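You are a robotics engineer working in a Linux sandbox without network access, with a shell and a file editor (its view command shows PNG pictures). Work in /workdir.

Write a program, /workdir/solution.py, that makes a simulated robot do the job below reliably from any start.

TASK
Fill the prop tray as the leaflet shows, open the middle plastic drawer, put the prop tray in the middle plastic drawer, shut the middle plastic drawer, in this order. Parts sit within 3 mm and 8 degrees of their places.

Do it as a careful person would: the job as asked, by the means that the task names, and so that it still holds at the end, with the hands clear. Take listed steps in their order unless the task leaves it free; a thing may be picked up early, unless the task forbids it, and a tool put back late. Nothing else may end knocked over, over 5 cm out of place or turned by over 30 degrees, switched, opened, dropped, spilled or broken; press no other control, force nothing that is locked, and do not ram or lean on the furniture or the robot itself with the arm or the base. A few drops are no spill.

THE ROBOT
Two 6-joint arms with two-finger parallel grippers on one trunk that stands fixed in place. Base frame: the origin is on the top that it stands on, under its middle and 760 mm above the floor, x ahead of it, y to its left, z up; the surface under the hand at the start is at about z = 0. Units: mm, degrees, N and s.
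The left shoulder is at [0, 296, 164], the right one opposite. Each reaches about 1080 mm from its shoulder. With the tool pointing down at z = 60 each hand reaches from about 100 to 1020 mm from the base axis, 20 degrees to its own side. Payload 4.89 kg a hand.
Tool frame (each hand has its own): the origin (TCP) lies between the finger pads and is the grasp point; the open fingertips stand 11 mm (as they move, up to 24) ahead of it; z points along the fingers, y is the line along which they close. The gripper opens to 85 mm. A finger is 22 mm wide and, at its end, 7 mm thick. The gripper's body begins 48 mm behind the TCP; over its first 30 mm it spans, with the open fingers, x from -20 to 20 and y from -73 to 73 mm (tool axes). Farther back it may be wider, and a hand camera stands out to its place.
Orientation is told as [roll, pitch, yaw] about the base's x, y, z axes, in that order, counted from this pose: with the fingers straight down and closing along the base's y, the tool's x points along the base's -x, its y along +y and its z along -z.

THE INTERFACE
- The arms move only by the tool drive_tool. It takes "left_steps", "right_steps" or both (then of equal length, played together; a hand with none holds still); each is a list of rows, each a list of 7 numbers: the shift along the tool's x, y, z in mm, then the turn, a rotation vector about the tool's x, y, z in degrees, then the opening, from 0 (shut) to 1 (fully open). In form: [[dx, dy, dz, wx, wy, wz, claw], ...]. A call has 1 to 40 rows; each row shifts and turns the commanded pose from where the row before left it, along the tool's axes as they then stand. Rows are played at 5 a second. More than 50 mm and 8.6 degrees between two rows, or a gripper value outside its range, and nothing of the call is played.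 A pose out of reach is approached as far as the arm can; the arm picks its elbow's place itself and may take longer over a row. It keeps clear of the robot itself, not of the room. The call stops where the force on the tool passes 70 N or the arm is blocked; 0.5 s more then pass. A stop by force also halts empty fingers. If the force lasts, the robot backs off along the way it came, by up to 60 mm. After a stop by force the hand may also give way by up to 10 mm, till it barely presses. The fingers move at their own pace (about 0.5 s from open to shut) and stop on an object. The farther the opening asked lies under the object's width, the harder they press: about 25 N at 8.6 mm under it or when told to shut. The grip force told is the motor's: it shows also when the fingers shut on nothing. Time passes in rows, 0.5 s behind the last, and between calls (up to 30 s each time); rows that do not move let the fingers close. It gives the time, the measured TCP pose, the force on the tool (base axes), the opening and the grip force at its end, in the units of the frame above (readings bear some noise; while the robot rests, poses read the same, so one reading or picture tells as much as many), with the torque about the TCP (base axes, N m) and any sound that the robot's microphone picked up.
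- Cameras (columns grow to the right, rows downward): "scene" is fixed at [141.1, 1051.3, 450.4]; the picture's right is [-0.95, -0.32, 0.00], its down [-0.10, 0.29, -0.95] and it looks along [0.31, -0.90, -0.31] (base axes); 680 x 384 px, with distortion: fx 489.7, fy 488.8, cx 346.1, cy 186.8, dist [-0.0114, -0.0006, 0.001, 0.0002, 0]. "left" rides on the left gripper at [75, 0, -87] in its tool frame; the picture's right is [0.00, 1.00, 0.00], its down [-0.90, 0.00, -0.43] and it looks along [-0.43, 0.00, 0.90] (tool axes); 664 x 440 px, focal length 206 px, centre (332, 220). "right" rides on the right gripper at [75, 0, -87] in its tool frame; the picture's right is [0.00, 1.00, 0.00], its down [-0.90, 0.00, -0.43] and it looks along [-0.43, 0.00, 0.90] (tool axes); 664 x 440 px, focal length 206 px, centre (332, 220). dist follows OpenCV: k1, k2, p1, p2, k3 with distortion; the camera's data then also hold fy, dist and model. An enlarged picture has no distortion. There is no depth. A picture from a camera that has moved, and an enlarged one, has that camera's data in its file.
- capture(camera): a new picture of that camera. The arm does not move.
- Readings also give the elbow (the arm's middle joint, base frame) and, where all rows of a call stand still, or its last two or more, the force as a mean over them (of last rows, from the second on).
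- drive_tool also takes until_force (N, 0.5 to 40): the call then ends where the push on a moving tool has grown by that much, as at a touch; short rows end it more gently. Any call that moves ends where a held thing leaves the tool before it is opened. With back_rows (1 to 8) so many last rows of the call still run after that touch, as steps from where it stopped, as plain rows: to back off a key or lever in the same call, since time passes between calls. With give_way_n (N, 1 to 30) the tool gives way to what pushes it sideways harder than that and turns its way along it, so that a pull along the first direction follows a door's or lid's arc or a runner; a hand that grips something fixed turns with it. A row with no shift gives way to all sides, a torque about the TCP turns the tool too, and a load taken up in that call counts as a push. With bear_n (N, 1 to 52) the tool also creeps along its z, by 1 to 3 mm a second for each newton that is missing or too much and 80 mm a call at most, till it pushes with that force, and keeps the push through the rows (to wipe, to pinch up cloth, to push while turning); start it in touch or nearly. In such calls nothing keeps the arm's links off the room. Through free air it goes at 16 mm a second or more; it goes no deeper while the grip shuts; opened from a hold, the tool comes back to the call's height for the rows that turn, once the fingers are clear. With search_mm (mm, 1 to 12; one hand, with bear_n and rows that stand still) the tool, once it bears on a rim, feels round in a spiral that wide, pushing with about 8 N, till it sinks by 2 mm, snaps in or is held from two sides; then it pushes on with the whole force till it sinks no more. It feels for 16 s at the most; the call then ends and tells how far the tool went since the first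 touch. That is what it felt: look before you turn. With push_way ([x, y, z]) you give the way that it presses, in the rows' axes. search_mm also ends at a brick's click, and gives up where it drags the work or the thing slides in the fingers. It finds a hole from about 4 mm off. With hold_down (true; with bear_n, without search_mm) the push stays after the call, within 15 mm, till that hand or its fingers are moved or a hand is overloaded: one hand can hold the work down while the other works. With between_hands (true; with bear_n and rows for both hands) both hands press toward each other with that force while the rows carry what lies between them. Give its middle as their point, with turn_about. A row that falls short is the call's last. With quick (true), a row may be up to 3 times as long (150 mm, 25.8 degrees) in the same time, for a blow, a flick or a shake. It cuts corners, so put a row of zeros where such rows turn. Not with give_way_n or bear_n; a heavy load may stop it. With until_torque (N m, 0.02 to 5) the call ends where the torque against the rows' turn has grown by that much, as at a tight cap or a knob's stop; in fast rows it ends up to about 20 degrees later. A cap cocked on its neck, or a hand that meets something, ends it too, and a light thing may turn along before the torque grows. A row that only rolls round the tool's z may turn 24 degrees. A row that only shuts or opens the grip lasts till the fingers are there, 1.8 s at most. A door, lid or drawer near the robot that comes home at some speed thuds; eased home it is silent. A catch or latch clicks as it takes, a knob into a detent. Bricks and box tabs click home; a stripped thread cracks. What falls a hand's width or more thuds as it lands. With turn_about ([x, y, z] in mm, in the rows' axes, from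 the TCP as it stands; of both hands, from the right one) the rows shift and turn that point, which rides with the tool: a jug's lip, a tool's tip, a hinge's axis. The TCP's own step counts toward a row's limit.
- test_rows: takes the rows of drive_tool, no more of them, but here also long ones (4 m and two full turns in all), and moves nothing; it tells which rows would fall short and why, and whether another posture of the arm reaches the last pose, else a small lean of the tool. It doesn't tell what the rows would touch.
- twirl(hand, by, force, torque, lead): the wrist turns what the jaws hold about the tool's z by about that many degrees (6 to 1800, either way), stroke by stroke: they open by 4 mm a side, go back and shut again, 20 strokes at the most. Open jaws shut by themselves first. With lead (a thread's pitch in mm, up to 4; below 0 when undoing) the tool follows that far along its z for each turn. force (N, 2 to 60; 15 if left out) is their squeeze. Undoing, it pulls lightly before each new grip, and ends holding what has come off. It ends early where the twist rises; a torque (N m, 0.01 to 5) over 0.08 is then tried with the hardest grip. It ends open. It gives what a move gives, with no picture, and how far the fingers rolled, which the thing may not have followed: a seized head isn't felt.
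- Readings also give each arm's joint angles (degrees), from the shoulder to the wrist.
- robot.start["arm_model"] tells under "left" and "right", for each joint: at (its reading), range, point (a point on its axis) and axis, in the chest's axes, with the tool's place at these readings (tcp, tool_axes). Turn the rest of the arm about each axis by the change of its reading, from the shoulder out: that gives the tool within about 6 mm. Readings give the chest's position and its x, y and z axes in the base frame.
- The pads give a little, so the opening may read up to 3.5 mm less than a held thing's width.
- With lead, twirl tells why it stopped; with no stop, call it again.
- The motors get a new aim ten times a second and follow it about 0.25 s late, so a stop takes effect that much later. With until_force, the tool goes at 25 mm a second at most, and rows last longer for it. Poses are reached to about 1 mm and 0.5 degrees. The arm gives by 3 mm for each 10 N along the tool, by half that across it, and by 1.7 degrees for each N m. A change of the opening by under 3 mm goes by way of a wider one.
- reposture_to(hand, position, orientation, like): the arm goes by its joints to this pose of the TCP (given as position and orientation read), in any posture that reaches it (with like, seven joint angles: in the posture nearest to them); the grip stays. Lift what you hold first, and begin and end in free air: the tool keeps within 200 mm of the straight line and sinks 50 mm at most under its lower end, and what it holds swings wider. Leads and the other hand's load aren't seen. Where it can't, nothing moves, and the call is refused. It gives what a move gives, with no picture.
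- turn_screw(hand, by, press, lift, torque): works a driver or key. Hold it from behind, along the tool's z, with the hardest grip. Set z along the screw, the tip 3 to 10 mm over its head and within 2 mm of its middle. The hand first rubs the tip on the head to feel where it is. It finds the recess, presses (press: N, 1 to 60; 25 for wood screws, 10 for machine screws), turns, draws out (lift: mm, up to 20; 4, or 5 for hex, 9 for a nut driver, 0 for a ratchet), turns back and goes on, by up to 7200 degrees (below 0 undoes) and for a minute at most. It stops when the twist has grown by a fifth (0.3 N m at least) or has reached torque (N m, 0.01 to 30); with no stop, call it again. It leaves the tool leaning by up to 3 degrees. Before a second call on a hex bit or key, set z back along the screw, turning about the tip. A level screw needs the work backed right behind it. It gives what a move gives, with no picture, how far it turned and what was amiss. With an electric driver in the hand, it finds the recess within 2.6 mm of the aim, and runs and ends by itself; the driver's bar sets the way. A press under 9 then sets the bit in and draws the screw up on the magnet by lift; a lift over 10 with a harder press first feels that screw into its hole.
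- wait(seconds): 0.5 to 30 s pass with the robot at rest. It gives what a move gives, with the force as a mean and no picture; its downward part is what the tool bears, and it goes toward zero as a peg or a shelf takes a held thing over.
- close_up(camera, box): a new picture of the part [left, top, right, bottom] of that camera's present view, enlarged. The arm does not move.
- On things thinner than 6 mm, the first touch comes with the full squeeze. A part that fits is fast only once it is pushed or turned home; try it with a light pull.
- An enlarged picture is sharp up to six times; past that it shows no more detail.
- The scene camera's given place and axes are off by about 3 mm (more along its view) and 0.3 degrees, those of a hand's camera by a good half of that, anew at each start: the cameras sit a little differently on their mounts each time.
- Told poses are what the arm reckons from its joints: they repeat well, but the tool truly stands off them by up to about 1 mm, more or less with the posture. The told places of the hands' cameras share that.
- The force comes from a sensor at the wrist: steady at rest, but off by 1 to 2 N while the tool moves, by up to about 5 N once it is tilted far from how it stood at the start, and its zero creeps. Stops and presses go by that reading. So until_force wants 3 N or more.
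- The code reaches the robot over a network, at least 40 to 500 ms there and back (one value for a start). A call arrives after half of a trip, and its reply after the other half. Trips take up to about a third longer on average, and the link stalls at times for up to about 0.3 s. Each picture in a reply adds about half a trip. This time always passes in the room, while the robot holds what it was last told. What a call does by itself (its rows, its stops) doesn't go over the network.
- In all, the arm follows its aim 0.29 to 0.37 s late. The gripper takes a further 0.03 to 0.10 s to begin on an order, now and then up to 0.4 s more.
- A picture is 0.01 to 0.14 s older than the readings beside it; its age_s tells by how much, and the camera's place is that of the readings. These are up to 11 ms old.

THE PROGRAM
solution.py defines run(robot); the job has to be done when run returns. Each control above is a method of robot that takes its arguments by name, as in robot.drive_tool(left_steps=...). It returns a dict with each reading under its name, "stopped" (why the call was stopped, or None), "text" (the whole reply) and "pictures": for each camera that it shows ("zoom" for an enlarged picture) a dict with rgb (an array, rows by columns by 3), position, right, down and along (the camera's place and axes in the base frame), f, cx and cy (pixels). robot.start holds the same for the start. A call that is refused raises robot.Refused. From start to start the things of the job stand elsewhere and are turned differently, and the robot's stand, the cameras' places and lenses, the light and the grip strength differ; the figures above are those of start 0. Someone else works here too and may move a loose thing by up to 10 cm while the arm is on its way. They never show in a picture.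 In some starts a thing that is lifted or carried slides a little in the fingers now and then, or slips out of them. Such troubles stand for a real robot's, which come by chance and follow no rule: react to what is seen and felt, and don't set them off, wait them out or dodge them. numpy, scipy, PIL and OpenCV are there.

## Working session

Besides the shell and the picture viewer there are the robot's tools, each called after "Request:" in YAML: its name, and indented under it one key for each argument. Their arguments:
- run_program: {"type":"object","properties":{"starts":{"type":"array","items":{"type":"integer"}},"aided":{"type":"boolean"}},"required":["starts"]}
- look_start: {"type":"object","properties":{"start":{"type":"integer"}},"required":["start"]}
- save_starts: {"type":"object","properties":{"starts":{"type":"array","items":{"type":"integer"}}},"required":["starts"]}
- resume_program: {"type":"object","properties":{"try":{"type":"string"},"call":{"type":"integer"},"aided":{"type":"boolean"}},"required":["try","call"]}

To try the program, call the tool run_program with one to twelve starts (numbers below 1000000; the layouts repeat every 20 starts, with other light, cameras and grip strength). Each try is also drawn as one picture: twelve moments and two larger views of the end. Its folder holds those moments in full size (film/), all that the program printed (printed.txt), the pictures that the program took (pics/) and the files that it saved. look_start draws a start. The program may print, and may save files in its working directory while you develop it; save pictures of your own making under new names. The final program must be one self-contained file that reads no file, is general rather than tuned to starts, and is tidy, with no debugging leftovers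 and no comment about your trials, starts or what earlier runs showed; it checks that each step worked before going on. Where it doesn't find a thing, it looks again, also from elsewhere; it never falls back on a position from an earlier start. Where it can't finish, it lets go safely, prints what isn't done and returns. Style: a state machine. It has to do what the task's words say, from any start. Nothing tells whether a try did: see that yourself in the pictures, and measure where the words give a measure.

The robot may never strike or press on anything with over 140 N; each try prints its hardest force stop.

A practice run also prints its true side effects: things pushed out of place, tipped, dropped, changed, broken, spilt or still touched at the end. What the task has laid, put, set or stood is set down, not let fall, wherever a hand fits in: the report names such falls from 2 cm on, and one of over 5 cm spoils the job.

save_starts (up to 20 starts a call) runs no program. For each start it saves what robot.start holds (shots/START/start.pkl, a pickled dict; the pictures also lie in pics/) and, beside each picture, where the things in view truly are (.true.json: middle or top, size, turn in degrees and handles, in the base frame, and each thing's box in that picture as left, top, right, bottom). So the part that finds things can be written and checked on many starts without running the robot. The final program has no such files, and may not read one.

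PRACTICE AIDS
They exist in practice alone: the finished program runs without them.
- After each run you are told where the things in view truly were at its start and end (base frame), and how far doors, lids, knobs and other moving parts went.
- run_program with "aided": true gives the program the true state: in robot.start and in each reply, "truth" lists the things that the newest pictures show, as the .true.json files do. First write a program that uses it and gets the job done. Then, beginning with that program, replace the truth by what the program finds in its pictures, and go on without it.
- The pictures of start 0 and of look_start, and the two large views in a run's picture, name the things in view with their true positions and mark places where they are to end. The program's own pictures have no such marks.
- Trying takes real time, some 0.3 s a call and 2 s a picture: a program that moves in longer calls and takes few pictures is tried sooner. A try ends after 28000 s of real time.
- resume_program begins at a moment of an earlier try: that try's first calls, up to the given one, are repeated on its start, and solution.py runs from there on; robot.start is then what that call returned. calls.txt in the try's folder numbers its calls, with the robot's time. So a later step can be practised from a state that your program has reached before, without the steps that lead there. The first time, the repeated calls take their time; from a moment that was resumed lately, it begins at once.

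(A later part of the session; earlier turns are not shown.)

Request:
run_program:
  starts: [69,71,73,74,75,76,77]
  aided: true

```text
start 69: the program ran to its end; ended at 790 s after 357 calls; force stops 0; side effects: none; picture: runs/046_start69/film.png
truly, at the start (base frame, mm): prop tray middle [288.0, -20.0, 28.0], turned -20.0 degrees; long divider middle [460.0, 32.0, 22.0], turned -92.0 degrees; long divider middle [505.0, 31.0, 22.0], turned -92.0 degrees; short divider middle [550.0, 30.0, 22.0], turned -92.0 degrees; toy carrot middle [368.0, -301.0, 20.0], turned -104.0 degrees; toy eggplant middle [256.0, -417.0, 16.0], turned -71.0 degrees; toy pepper middle [539.0, -465.0, 22.0], turned 90.0 degrees; toy lemon middle [405.0, -497.0, 25.0], turned -129.0 degrees; flat wooden bar middle [628.0, -182.0, 8.0], turned 42.0 degrees; coffee pod middle [678.0, -267.0, 22.0], turned 176.0 degrees; toy carrot middle [525.0, 209.0, 20.0], turned 15.0 degrees; toy eggplant middle [268.0, 212.0, 16.0], turned 86.0 degrees; toy lemon middle [488.0, 342.0, 25.0], turned -142.0 degrees; coffee pod middle [352.0, 146.0, 22.0], turned -105.0 degrees; middle plastic drawer middle [803.0, -537.0, 136.0], slid to 0.0 (shut 0.0, open 210.0); middle plastic drawer inside top [772.0, -501.0, 122.0], turned -139.0 degrees
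truly, at the end (base frame, mm): prop tray middle [340.0, -15.0, 28.0], turned -3.0 degrees; long divider middle [296.0, -41.0, 14.0], turned -3.0 degrees; long divider middle [300.0, 15.0, 14.0], turned -3.0 degrees; short divider middle [293.0, 50.0, 6.0], turned -162.0 degrees; toy carrot middle [368.0, -301.0, 20.0], turned -104.0 degrees; toy eggplant middle [256.0, -417.0, 16.0], turned -71.0 degrees; toy pepper middle [539.0, -465.0, 22.0], turned 90.0 degrees; toy lemon middle [405.0, -497.0, 25.0], turned -129.0 degrees; flat wooden bar middle [628.0, -182.0, 8.0], turned 42.0 degrees; coffee pod middle [678.0, -267.0, 22.0], turned 176.0 degrees; toy carrot middle [525.0, 209.0, 20.0], turned 15.0 degrees; toy eggplant middle [268.0, 212.0, 16.0], turned 86.0 degrees; toy lemon middle [488.0, 342.0, 25.0], turned -142.0 degrees; coffee pod middle [352.0, 146.0, 22.0], turned -105.0 degrees; middle plastic drawer middle [803.0, -537.0, 136.0], slid to 0.0 (shut 0.0, open 210.0); middle plastic drawer inside top [772.0, -501.0, 122.0], turned -139.0 degrees
truly, parts that move: middle plastic drawer slides from 0 (shut) to 210 (open) mm: 0 at the start, 0 to 0 on the way, 0 at the end
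PLACE: TEST DROP long divider at row 5 of 12
PLACE: TEST DROP short divider at row 8 of 12
PICK: something is in the way of the fingertips
PICK: something is in the way of the fingertips
PICK: the fingers did not close on the short divider
PICK: stopped in row 12 (left hand): the force on the tool changed by as much as was asked
PICK: stopped in row 12 (left hand): the force on the tool changed by as much as was asked
PICK: stopped in row 12 (left hand): the force on the tool changed by as much as was asked
PICK: stopped in row 12 (left hand): the force on the tool changed by as much as was asked
PICK: something is in the way of the fingertips
PICK: stopped in row 12 (left hand): the force on the tool changed by as much as was asked
PICK: stopped in row 4 (left hand): the force on the tool changed by as much as was asked
PICK: something is in the way of the fingertips
filled 2

start 71: the program ran to its end; ended at 484 s after 214 calls; force stops 0; side effects: none; picture: runs/046_start71/film.png
truly, at the start (base frame, mm): prop tray middle [279.0, -20.0, 28.0], turned -92.0 degrees; long divider middle [478.0, 64.0, 22.0], turned -96.0 degrees; long divider middle [523.0, 60.0, 22.0], turned -96.0 degrees; short divider middle [568.0, 55.0, 22.0], turned -96.0 degrees; toy carrot middle [253.0, -210.0, 20.0], turned -7.0 degrees; toy eggplant middle [246.0, -356.0, 16.0], turned 76.0 degrees; toy pepper middle [601.0, -340.0, 22.0], turned -109.0 degrees; toy lemon middle [335.0, -408.0, 25.0], turned 142.0 degrees; flat wooden bar middle [691.0, -332.0, 8.0], turned 40.0 degrees; coffee pod middle [528.0, -510.0, 22.0], turned -25.0 degrees; toy carrot middle [457.0, 193.0, 20.0], turned 168.0 degrees; toy eggplant middle [310.0, 168.0, 16.0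], turned 111.0 degrees; toy lemon middle [471.0, 347.0, 25.0], turned -174.0 degrees; coffee pod middle [248.0, 280.0, 22.0], turned 103.0 degrees; middle plastic drawer middle [787.0, -511.0, 136.0], slid to 0.0 (shut 0.0, open 210.0); middle plastic drawer inside top [762.0, -471.0, 122.0], turned -148.0 degrees
truly, at the end (base frame, mm): prop tray middle [279.0, -22.0, 28.0], turned -92.0 degrees; long divider middle [252.0, 20.0, 14.0], turned -92.0 degrees; long divider middle [309.0, 18.0, 14.0], turned -92.0 degrees; short divider middle [283.0, 24.0, 6.0], turned -92.0 degrees; toy carrot middle [253.0, -210.0, 20.0], turned -7.0 degrees; toy eggplant middle [246.0, -356.0, 16.0], turned 76.0 degrees; toy pepper middle [601.0, -340.0, 22.0], turned -109.0 degrees; toy lemon middle [335.0, -408.0, 25.0], turned 142.0 degrees; flat wooden bar middle [691.0, -332.0, 8.0], turned 40.0 degrees; coffee pod middle [528.0, -510.0, 22.0], turned -25.0 degrees; toy carrot middle [457.0, 193.0, 20.0], turned 168.0 degrees; toy eggplant middle [310.0, 168.0, 16.0], turned 111.0 degrees; toy lemon middle [471.0, 347.0, 25.0], turned -174.0 degrees; coffee pod middle [248.0, 280.0, 22.0], turned 103.0 degrees; middle plastic drawer middle [787.0, -511.0, 136.0], slid to 0.0 (shut 0.0, open 210.0); middle plastic drawer inside top [762.0, -471.0, 122.0], turned -148.0 degrees
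truly, parts that move: middle plastic drawer slides from 0 (shut) to 210 (open) mm: 0 at the start, 0 to 0 on the way, 0 at the end
PLACE: TEST DROP long divider at row 4 of 10
PLACE: TEST DROP short divider at row 10 of 12
SLIDE_CLEAR: the short divider cannot be got at
SLIDE_CLEAR: the short divider cannot be got at
SLIDE_CLEAR: the short divider cannot be got at
SLIDE_CLEAR: the short divider cannot be got at
SLIDE_CLEAR: the short divider cannot be got at
SLIDE_CLEAR: the short divider cannot be got at
SLIDE_CLEAR: the short divider cannot be got at
SLIDE_CLEAR: the short divider cannot be got at
SLIDE_CLEAR: the short divider cannot be got at
SLIDE_CLEAR: the short divider cannot be got at
SLIDE_CLEAR: the short divider cannot be got at
SLIDE_CLEAR: the short divider cannot be got at
SLIDE_CLEAR: the short divider cannot be got at
SLIDE_CLEAR: the short divider cannot be got at
filled 2

start 73: the program ran to its end; ended at 616 s after 266 calls; force stops 0; side effects: none; picture: runs/046_start73/film.png
truly, at the start (base frame, mm): prop tray middle [292.0, 12.0, 28.0], turned -77.0 degrees; long divider middle [457.0, 72.0, 22.0], turned -88.0 degrees; long divider middle [502.0, 73.0, 22.0], turned -88.0 degrees; short divider middle [547.0, 74.0, 22.0], turned -88.0 degrees; toy carrot middle [251.0, -402.0, 20.0], turned -12.0 degrees; toy eggplant middle [269.0, -196.0, 16.0], turned -11.0 degrees; toy pepper middle [584.0, -301.0, 22.0], turned -95.0 degrees; toy lemon middle [355.0, -452.0, 25.0], turned 92.0 degrees; flat wooden bar middle [677.0, -235.0, 8.0], turned -135.0 degrees; coffee pod middle [476.0, -522.0, 22.0], turned 102.0 degrees; toy carrot middle [469.0, 357.0, 20.0], turned -172.0 degrees; toy eggplant middle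 [272.0, 220.0, 16.0], turned 24.0 degrees; toy lemon middle [375.0, 500.0, 25.0], turned -32.0 degrees; coffee pod middle [353.0, 318.0, 22.0], turned 66.0 degrees; middle plastic drawer middle [721.0, -554.0, 136.0], slid to 0.0 (shut 0.0, open 210.0); middle plastic drawer inside top [703.0, -509.0, 122.0], turned -158.0 degrees
truly, at the end (base frame, mm): prop tray middle [293.0, 13.0, 28.0], turned -77.0 degrees; long divider middle [256.0, 47.0, 14.0], turned -77.0 degrees; long divider middle [312.0, 59.0, 14.0], turned -76.0 degrees; short divider middle [288.0, 50.0, 6.0], turned -77.0 degrees; toy carrot middle [251.0, -402.0, 20.0], turned -12.0 degrees; toy eggplant middle [269.0, -196.0, 16.0], turned -11.0 degrees; toy pepper middle [584.0, -301.0, 22.0], turned -95.0 degrees; toy lemon middle [355.0, -452.0, 25.0], turned 92.0 degrees; flat wooden bar middle [677.0, -235.0, 8.0], turned -135.0 degrees; coffee pod middle [476.0, -522.0, 22.0], turned 102.0 degrees; toy carrot middle [469.0, 357.0, 20.0], turned -172.0 degrees; toy eggplant middle [272.0, 220.0, 16.0], turned 24.0 degrees; toy lemon middle [375.0, 500.0, 25.0], turned -32.0 degrees; coffee pod middle [353.0, 318.0, 22.0], turned 66.0 degrees; middle plastic drawer middle [721.0, -554.0, 136.0], slid to 0.0 (shut 0.0, open 210.0); middle plastic drawer inside top [703.0, -509.0, 122.0], turned -158.0 degrees
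truly, parts that move: middle plastic drawer slides from 0 (shut) to 210 (open) mm: 0 at the start, 0 to 0 on the way, 0 at the end; top plastic drawer slides from 0 (shut) to 210 (open) mm: 0 at the start, 0 to 0 on the way, 0 at the end
PLACE: TEST DROP long divider at row 3 of 10
PLACE: TEST DROP short divider at row 9 of 11
SLIDE_CLEAR: the short divider cannot be got at
SLIDE_CLEAR: the short divider cannot be got at
SLIDE_CLEAR: the short divider cannot be got at
SLIDE_CLEAR: the short divider cannot be got at
SLIDE_CLEAR: the short divider cannot be got at
SLIDE_CLEAR: the short divider cannot be got at
SLIDE_CLEAR: the short divider cannot be got at
SLIDE_CLEAR: the short divider cannot be got at
SLIDE_CLEAR: the short divider cannot be got at
SLIDE_CLEAR: the short divider cannot be got at
SLIDE_CLEAR: the short divider cannot be got at
SLIDE_CLEAR: the short divider cannot be got at
SLIDE_CLEAR: the short divider cannot be got at
SLIDE_CLEAR: the short divider cannot be got at
filled 2

start 74: the program ran to its end; ended at 746 s after 340 calls; force stops 0; side effects: none; picture: runs/046_start74/film.png
truly, at the start (base frame, mm): prop tray middle [252.0, -18.0, 28.0], turned 37.0 degrees; long divider middle [460.0, 81.0, 22.0], turned -109.0 degrees; long divider middle [503.0, 67.0, 22.0], turned -109.0 degrees; short divider middle [545.0, 52.0, 22.0], turned -109.0 degrees; toy carrot middle [356.0, -426.0, 20.0], turned 81.0 degrees; toy eggplant middle [252.0, -226.0, 16.0], turned -159.0 degrees; toy pepper middle [614.0, -199.0, 22.0], turned 149.0 degrees; toy lemon middle [446.0, -481.0, 25.0], turned 31.0 degrees; flat wooden bar middle [574.0, -368.0, 8.0], turned -54.0 degrees; coffee pod middle [320.0, -312.0, 22.0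], turned 152.0 degrees; toy carrot middle [327.0, 330.0, 20.0], turned 115.0 degrees; toy eggplant middle [261.0, 205.0, 16.0], turned 134.0 degrees; toy lemon middle [475.0, 216.0, 25.0], turned -150.0 degrees; coffee pod middle [408.0, 370.0, 22.0], turned -3.0 degrees; middle plastic drawer middle [802.0, -483.0, 136.0], slid to 0.0 (shut 0.0, open 210.0); middle plastic drawer inside top [761.0, -458.0, 122.0], turned -122.0 degrees
truly, at the end (base frame, mm): prop tray middle [252.0, -18.0, 28.0], turned 37.0 degrees; long divider middle [236.0, -66.0, 14.0], turned -143.0 degrees; long divider middle [201.0, -20.0, 14.0], turned -143.0 degrees; short divider middle [321.0, -3.0, 14.0], turned -143.0 degrees; toy carrot middle [254.0, -88.0, 24.0], turned 37.0 degrees; toy eggplant middle [252.0, -226.0, 16.0], turned -159.0 degrees; toy pepper middle [184.0, 3.0, 26.0], turned 37.0 degrees; toy lemon middle [446.0, -481.0, 25.0], turned 31.0 degrees; flat wooden bar middle [304.0, 21.0, 12.0], turned 36.0 degrees; coffee pod middle [320.0, -312.0, 22.0], turned 152.0 degrees; toy carrot middle [327.0, 330.0, 20.0], turned 115.0 degrees; toy eggplant middle [219.0, -43.0, 20.0], turned 36.0 degrees; toy lemon middle [475.0, 216.0, 25.0], turned -150.0 degrees; coffee pod middle [408.0, 370.0, 22.0], turned -3.0 degrees; middle plastic drawer middle [802.0, -483.0, 136.0], slid to 0.0 (shut 0.0, open 210.0); middle plastic drawer inside top [761.0, -458.0, 122.0], turned -122.0 degrees
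truly, parts that move: middle plastic drawer slides from 0 (shut) to 210 (open) mm: 0 at the start, 0 to 0 on the way, 0 at the end
PLACE: TEST DROP long divider at row 8 of 10
PLACE: TEST DROP short divider at row 4 of 11
PICK: stopped in row 10 (left hand): the force on the tool changed by as much as was asked
PICK: stopped in row 10 (left hand): the force on the tool changed by as much as was asked
PLACE: TEST DROP wooden bar at row 12 of 16
filled 7

start 75: the program ran to its end; ended at 432 s after 186 calls; force stops 0; side effects: none; picture: runs/046_start75/film.png
truly, at the start (base frame, mm): prop tray middle [290.0, 10.0, 28.0], turned -90.0 degrees; long divider middle [417.0, 61.0, 22.0], turned -89.0 degrees; long divider middle [462.0, 62.0, 22.0], turned -89.0 degrees; short divider middle [507.0, 62.0, 22.0], turned -89.0 degrees; toy carrot middle [322.0, -243.0, 20.0], turned 65.0 degrees; toy eggplant middle [213.0, -154.0, 16.0], turned 157.0 degrees; toy pepper middle [440.0, -419.0, 22.0], turned 160.0 degrees; toy lemon middle [315.0, -402.0, 25.0], turned 54.0 degrees; flat wooden bar middle [556.0, -168.0, 8.0], turned 164.0 degrees; coffee pod middle [198.0, -329.0, 22.0], turned -122.0 degrees; toy carrot middle [407.0, 268.0, 20.0], turned 176.0 degrees; toy eggplant middle [239.0, 177.0, 16.0], turned -132.0 degrees; toy lemon middle [282.0, 315.0, 25.0], turned -87.0 degrees; coffee pod middle [372.0, 471.0, 22.0], turned 112.0 degrees; middle plastic drawer middle [756.0, -485.0, 136.0], slid to 0.0 (shut 0.0, open 210.0); middle plastic drawer inside top [726.0, -448.0, 122.0], turned -141.0 degrees
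truly, at the end (base frame, mm): prop tray middle [289.0, 10.0, 28.0], turned -90.0 degrees; long divider middle [418.0, 71.0, 22.0], turned -91.0 degrees; long divider middle [387.0, 90.0, 2.0], turned -90.0 degrees; short divider middle [508.0, 72.0, 22.0], turned -91.0 degrees; toy carrot middle [322.0, -243.0, 20.0], turned 65.0 degrees; toy eggplant middle [213.0, -154.0, 16.0], turned 157.0 degrees; toy pepper middle [440.0, -419.0, 22.0], turned 160.0 degrees; toy lemon middle [315.0, -402.0, 25.0], turned 54.0 degrees; flat wooden bar middle [556.0, -168.0, 8.0], turned 164.0 degrees; coffee pod middle [198.0, -329.0, 22.0], turned -122.0 degrees; toy carrot middle [407.0, 268.0, 20.0], turned 176.0 degrees; toy eggplant middle [239.0, 177.0, 16.0], turned -132.0 degrees; toy lemon middle [282.0, 315.0, 25.0], turned -87.0 degrees; coffee pod middle [372.0, 471.0, 22.0], turned 112.0 degrees; middle plastic drawer middle [756.0, -485.0, 136.0], slid to 0.0 (shut 0.0, open 210.0); middle plastic drawer inside top [726.0, -448.0, 122.0], turned -141.0 degrees
truly, parts that move: middle plastic drawer slides from 0 (shut) to 210 (open) mm: 0 at the start, 0 to 0 on the way, 0 at the end
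PLACE: TEST DROP long divider at row 4 of 8
SLIDE_CLEAR: the long divider cannot be got at
SLIDE_CLEAR: the long divider cannot be got at
SLIDE_CLEAR: the long divider cannot be got at
SLIDE_CLEAR: the long divider cannot be got at
SLIDE_CLEAR: the long divider cannot be got at
SLIDE_CLEAR: the long divider cannot be got at
SLIDE_CLEAR: the long divider cannot be got at
SLIDE_CLEAR: the long divider cannot be got at
SLIDE_CLEAR: the long divider cannot be got at
SLIDE_CLEAR: the long divider cannot be got at
PICK: something is in the way of the fingertips
filled 0

start 76: the program ran to its end; ended at 1276 s after 622 calls; force stops 0; side effects: none; picture: runs/046_start76/film.png
truly, at the start (base frame, mm): prop tray middle [273.0, 33.0, 28.0], turned 112.0 degrees; long divider middle [464.0, 71.0, 22.0], turned -86.0 degrees; long divider middle [509.0, 74.0, 22.0], turned -86.0 degrees; short divider middle [553.0, 77.0, 22.0], turned -86.0 degrees; toy carrot middle [265.0, -420.0, 20.0], turned -137.0 degrees; toy eggplant middle [287.0, -186.0, 16.0], turned 161.0 degrees; toy pepper middle [586.0, -343.0, 22.0], turned -88.0 degrees; toy lemon middle [399.0, -412.0, 25.0], turned 51.0 degrees; flat wooden bar middle [369.0, -309.0, 8.0], turned -3.0 degrees; coffee pod middle [506.0, -486.0, 22.0], turned -95.0 degrees; toy carrot middle [296.0, 332.0, 20.0], turned -31.0 degrees; toy eggplant middle [512.0, 222.0, 16.0], turned -176.0 degrees; toy lemon middle [454.0, 319.0, 25.0], turned 70.0 degrees; coffee pod middle [514.0, 443.0, 22.0], turned -161.0 degrees; middle plastic drawer middle [778.0, -523.0, 136.0], slid to 0.0 (shut 0.0, open 210.0); middle plastic drawer inside top [753.0, -482.0, 122.0], turned -149.0 degrees
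truly, at the end (base frame, mm): prop tray middle [309.0, 52.0, 28.0], turned 133.0 degrees; long divider middle [358.0, 41.0, 14.0], turned -47.0 degrees; long divider middle [316.0, 2.0, 14.0], turned -47.0 degrees; short divider middle [286.0, 119.0, 14.0], turned -47.0 degrees; toy carrot middle [265.0, -420.0, 20.0], turned -137.0 degrees; toy eggplant middle [331.0, 10.0, 19.0], turned 130.0 degrees; toy pepper middle [294.0, -17.0, 26.0], turned 131.0 degrees; toy lemon middle [399.0, -412.0, 25.0], turned 51.0 degrees; flat wooden bar middle [333.0, 53.0, 35.0], turned -177.0 degrees; coffee pod middle [506.0, -486.0, 22.0], turned -95.0 degrees; toy carrot middle [378.0, 60.0, 24.0], turned 131.0 degrees; toy eggplant middle [512.0, 222.0, 16.0], turned -176.0 degrees; toy lemon middle [454.0, 319.0, 25.0], turned 70.0 degrees; coffee pod middle [514.0, 443.0, 22.0], turned -161.0 degrees; middle plastic drawer middle [778.0, -523.0, 136.0], slid to 0.0 (shut 0.0, open 210.0); middle plastic drawer inside top [753.0, -482.0, 122.0], turned -149.0 degrees
truly, parts that move: middle plastic drawer slides from 0 (shut) to 210 (open) mm: 0 at the start, 0 to 0 on the way, 0 at the end
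PLACE: TEST DROP long divider at row 4 of 10
PLACE: TEST DROP short divider at row 10 of 12
PICK: something is in the way of the fingertips
HAND_OVER: stopped in row 5 (right hand): the held thing left the tool
PLACE: TEST DROP wooden bar at row 7 of 13
PLACE: stopped in row 12 (right hand): the held thing left the tool
PICK: the fingers did not close on the wooden bar
ADJUST: stopped in row 7 (right hand): the force on the tool changed by as much as was asked
ADJUST: stopped in row 7 (right hand): the force on the tool changed by as much as was asked
ADJUST: stopped in row 7 (right hand): the force on the tool changed by as much as was asked
ADJUST: stopped in row 7 (right hand): the force on the tool changed by as much as was asked
ADJUST: stopped in row 7 (right hand): the force on the tool changed by as much as was asked
ADJUST: stopped in row 7 (right hand): the force on the tool changed by as much as was asked
PICK: no wooden bar is in sight and in reach
filled 5

start 77: the program ran to its end; ended at 495 s after 228 calls; force stops 0; side effects: none; picture: runs/046_start77/film.png
truly, at the start (base frame, mm): prop tray middle [289.0, -6.0, 28.0], turned -89.0 degrees; long divider middle [456.0, 67.0, 22.0], turned -94.0 degrees; long divider middle [501.0, 64.0, 22.0], turned -94.0 degrees; short divider middle [546.0, 61.0, 22.0], turned -94.0 degrees; toy carrot middle [449.0, -479.0, 20.0], turned -148.0 degrees; toy eggplant middle [350.0, -237.0, 16.0], turned -10.0 degrees; toy pepper middle [618.0, -384.0, 22.0], turned -102.0 degrees; toy lemon middle [268.0, -470.0, 25.0], turned 69.0 degrees; flat wooden bar middle [666.0, -233.0, 8.0], turned 29.0 degrees; coffee pod middle [489.0, -50.0, 22.0], turned -86.0 degrees; toy carrot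 middle [305.0, 205.0, 20.0], turned -168.0 degrees; toy eggplant middle [473.0, 297.0, 16.0], turned 37.0 degrees; toy lemon middle [344.0, 436.0, 25.0], turned 165.0 degrees; coffee pod middle [329.0, 344.0, 22.0], turned 102.0 degrees; middle plastic drawer middle [802.0, -501.0, 136.0], slid to 0.0 (shut 0.0, open 210.0); middle plastic drawer inside top [765.0, -471.0, 122.0], turned -130.0 degrees
truly, at the end (base frame, mm): prop tray middle [291.0, -8.0, 28.0], turned -89.0 degrees; long divider middle [261.0, 33.0, 14.0], turned -89.0 degrees; long divider middle [318.0, 34.0, 14.0], turned -89.0 degrees; short divider middle [292.0, 40.0, 6.0], turned -89.0 degrees; toy carrot middle [449.0, -479.0, 20.0], turned -148.0 degrees; toy eggplant middle [350.0, -237.0, 16.0], turned -10.0 degrees; toy pepper middle [618.0, -384.0, 22.0], turned -102.0 degrees; toy lemon middle [268.0, -470.0, 25.0], turned 69.0 degrees; flat wooden bar middle [666.0, -233.0, 8.0], turned 29.0 degrees; coffee pod middle [489.0, -50.0, 22.0], turned -86.0 degrees; toy carrot middle [305.0, 205.0, 20.0], turned -168.0 degrees; toy eggplant middle [473.0, 297.0, 16.0], turned 37.0 degrees; toy lemon middle [344.0, 436.0, 25.0], turned 165.0 degrees; coffee pod middle [329.0, 344.0, 22.0], turned 102.0 degrees; middle plastic drawer middle [802.0, -501.0, 136.0], slid to 0.0 (shut 0.0, open 210.0); middle plastic drawer inside top [765.0, -471.0, 122.0], turned -130.0 degrees
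truly, parts that move: middle plastic drawer slides from 0 (shut) to 210 (open) mm: 0 at the start, 0 to 0 on the way, 0 at the end; top plastic drawer slides from 0 (shut) to 210 (open) mm: 0 at the start, 0 to 0 on the way, 0 at the end
PLACE: TEST DROP long divider at row 5 of 9
PLACE: TEST DROP short divider at row 9 of 11
SLIDE_CLEAR: the short divider cannot be got at
SLIDE_CLEAR: the short divider cannot be got at
SLIDE_CLEAR: the short divider cannot be got at
SLIDE_CLEAR: the short divider cannot be got at
SLIDE_CLEAR: the short divider cannot be got at
SLIDE_CLEAR: the short divider cannot be got at
SLIDE_CLEAR: the short divider cannot be got at
SLIDE_CLEAR: the short divider cannot be got at
SLIDE_CLEAR: the short divider cannot be got at
SLIDE_CLEAR: the short divider cannot be got at
SLIDE_CLEAR: the short divider cannot be got at
SLIDE_CLEAR: the short divider cannot be got at
SLIDE_CLEAR: the short divider cannot be got at
SLIDE_CLEAR: the short divider cannot be got at
filled 2
```

```bash
cd /workdir; cat > tl.py <<'EOF'
import sys,re
run,name=sys.argv[1:3]; lo=int(sys.argv[3]) if len(sys.argv)>3 else 0; hi=int(sys.argv[4]) if len(sys.argv)>4 else 9999
n=0; out=[]
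for l in open(f'/workdir/runs/{run}/log.txt'):
    m=re.match(r'#(\d+)',l)
    if m: n=int(m[1])
    if not lo<=n<=hi: continue
    if ' pic ' in l:
        for t in re.findall(r"\('[^']*"+name+r"[^']*', ([^)]*)\)",l): out.append(f'\n#{n} TRUE '+t.replace('.0','').replace(',','')+';')
    elif re.match(r'   (stray|grasp|slide|unload|adjust|sight)|[A-Z]',l):
        out.append(re.sub(r'np.float64|[(),]| divider|wooden |stopped in |\((left|right) hand\).*|\.(?=[ \]])','',re.sub(' +',' ',l.strip()))[:70]+(f' #{n}' if l[0]!=' ' else '')+';')
print(' '.join(out))
EOF
python3 tl.py 046_start69 short 90 260; python3 tl.py 046_start76 bar 250 520; python3 tl.py 046_start75 long 20 70;  python3 tl.py 046_start74 short 90 200
```

```text
PLACE: TEST DROP short at row 8 of 12 #92; 
#97 TRUE [249 59 6] -178 90; stray [1.04 3 248.7 59.3 5.5]; slide 5 32 [0 0]; 
#111 TRUE [253 62 6] -178 90; stray [1.01 3 252.9 61.4 5.5]; grasp short right 170 False 26 [253 61 6] [-20 0 23]; sight [-0.37 -0.11 -0.01 0.92]; PICK: something is in the way of the fingertips #120; 
#125 TRUE [253 61 6] -178 90; stray [1.01 3 252.8 61.1 5.5]; slide 10 32 [-15 0]; 
#139 TRUE [261 65 6] 179 90; stray [1.02 3 261.3 65.0 5.5]; slide 5 29 [-15 0]; 
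#153 TRUE [265 67 6] 178 90; stray [1.04 20 249.4 36.3 14.0]; slide 10 398 [0 0]; 
#167 TRUE [271 72 6] 177 90; stray [1.04 20 255.2 40.2 14.0]; slide 5 368 [0 0]; 
#181 TRUE [274 72 6] 177 90; stray [1.05 3 274.6 72.1 5.5]; grasp short left 137 False 26 [275 72 6] [20 0 23]; sight [ 0.07 -0.74 0.01 0.95]; PICK: something is in the way of the fingertips #190; 
#195 TRUE [275 72 6] 177 90; stray [1.04 20 300.8 22.8 14.0]; slide 5 398 [0 0]; 
#209 TRUE [277 74 6] 177 90; stray [1.05 3 276.5 74.4 5.5]; grasp short left 130 False 40 [277 74 6] [27 0 23]; sight [ 0.29 -0.45 -0.01 0.95]; PICK: the fingers did not close on the short #220; 
#225 TRUE [281 45 6] -160 90; stray [1.06 20 318.1 13.4 14.0]; grasp short left 177 False 9 [318 13 14] [-28 0 20]; sight [-0.79 -0.44 -0.04 0.99]; PICK: row 12 left hand: the force on the tool changed by as much as wa #233; stray [1.06 20 314.9 -42.8 14.0]; grasp short left 131 False 23 [315 -43 14] [-28 0 20]; sight [-0.78 0.07 -0.15 0.99]; PICK: row 12 left hand: the force on the tool changed by as much as wa #246; stray [1.05 3 281.3 45.4 5.5]; slide 10 50 [0 0];
grasp bar right 16 True 52 [ 369 -308 8] [ 0 -0 26]; sight [-0 0.32 0.15 0.96]; PLACE: TEST DROP bar at row 7 of 13 #273; 
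#278 TRUE [368 -139 16] -39 90; stray [1.0 32 367.2 -138.8 16.0]; grasp bar right 103 False 35 [ 367 -139 16] [-0 0 24]; sight [-1.8 -0.6 -0.02 0.91]; 
#298 TRUE [328 -190 8] -39 0; stray [1.0 15 327.4 -189.5 7.5]; grasp bar right 6 True 52 [ 327 -190 8] [-0 0 26]; sight [-0.45 0.23 -0.01 0.96]; PLACE: row 12 right hand: the held thing left the tool #312; 
#317 TRUE [304 56 31] -125 176; stray [1.01 15 304.3 56.7 29.5]; grasp bar right 120 False 82 [304 57 30] [16 -0 21]; sight [-0.54 1.34 -1.61 0.98]; PICK: the fingers did not close on the bar #326; 
#331 TRUE [332 53 35] 144 90; stray [0.57 32 342.3 42.7 48.0]; stray [0.96 31 330.9 10.0 19.5]; adjust eggplant [-4.8 11 1.1]; ADJUST: row 7 right hand: the force on the tool changed by as much as  #356; 
#361 TRUE [332 53 35] 153 90; stray [0.98 31 330.6 10.2 19.5]; adjust eggplant [-4.8 10.6 0.9]; ADJUST: row 7 right hand: the force on the tool changed by as much as  #388; 
#393 TRUE [332 53 35] -170 90; stray [0.94 31 331.2 10.9 19.5]; adjust eggplant [-4.9 10.5 1.4]; ADJUST: row 7 right hand: the force on the tool changed by as much as  #420; 
#425 TRUE [332 53 35] -178 90; stray [0.96 31 330.6 9.9 19.5]; adjust eggplant [-5.1 11 0.7]; ADJUST: row 7 right hand: the force on the tool changed by as much as  #452; 
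#457 TRUE [332 53 35] 71 90; stray [0.96 31 331.0 10.7 19.5]; adjust eggplant [-4.9 10.6 1.2]; ADJUST: row 7 right hand: the force on the tool changed by as much as  #484; 
#489 TRUE [332 53 35] 67 90; stray [0.98 31 330.6 10.2 19.5]; adjust eggplant [-4.9 10.8 1 ]; ADJUST: row 7 right hand: the force on the tool changed by as much as  #516;
PLACE: TEST DROP long at row 4 of 8 #26; 
#31 TRUE [394 67 10] -89 0; stray [1.05 20 394.0 67.1 10.0]; slide 20 121 [49 0]; 
#45 TRUE [387 76 7] -90 56; stray [0.72 3 387.9 75.9 7.9]; SLIDE_CLEAR: the long cannot be got at #49; stray [0.88 3 387.1 76.1 8.5]; SLIDE_CLEAR: the long cannot be got at #57; stray [0.69 3 386.0 76.0 7.6]; slide 20 90 [49 0];
grasp short left 7 True 23 [546 51 22] [-0 0 20]; sight [0.75 0.81 0.2 0.96]; PLACE: TEST DROP short at row 4 of 11 #116; 
#121 TRUE [469 27 22] -118 0; stray [1.05 20 469.9 26.1 22.0]; grasp short left 4 True 23 [470 26 22] [-0 0 20]; sight [-1.66 0.49 0.04 0.97]; PICK: row 10 left hand: the force on the tool changed by as much as wa #129; 
#134 TRUE [470 27 22] -118 0; stray [1.06 20 470.1 26.5 22.0]; grasp short left 4 True 23 [470 27 22] [ 0 -0 20]; sight [-0.42 0.34 -0.09 0.99]; PICK: row 10 left hand: the force on the tool changed by as much as wa #142; stray [1.05 20 469.5 26.1 22.0]; grasp short left 118 False 23 [469 26 22] [14 0 20]; sight [-0.14 -0.18 -0.02 0.99]; grasp short left 2 True 23 [385 135 10] [-0 0 20]; 
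#167 TRUE [386 136 10] -118 0; sight [ 0.42 -0.54 -0.07 1 ]; 
#174 TRUE [289 10 139] -143 0; 
#176 TRUE [322 -2 76] -143 0; 
#189 TRUE [321 -3 14] -143 0; grasp eggplant left 13 True 51.3 [262 204 16] [16 0 21]; sight [ 1.1 0.35 -0.04 0.99];
```

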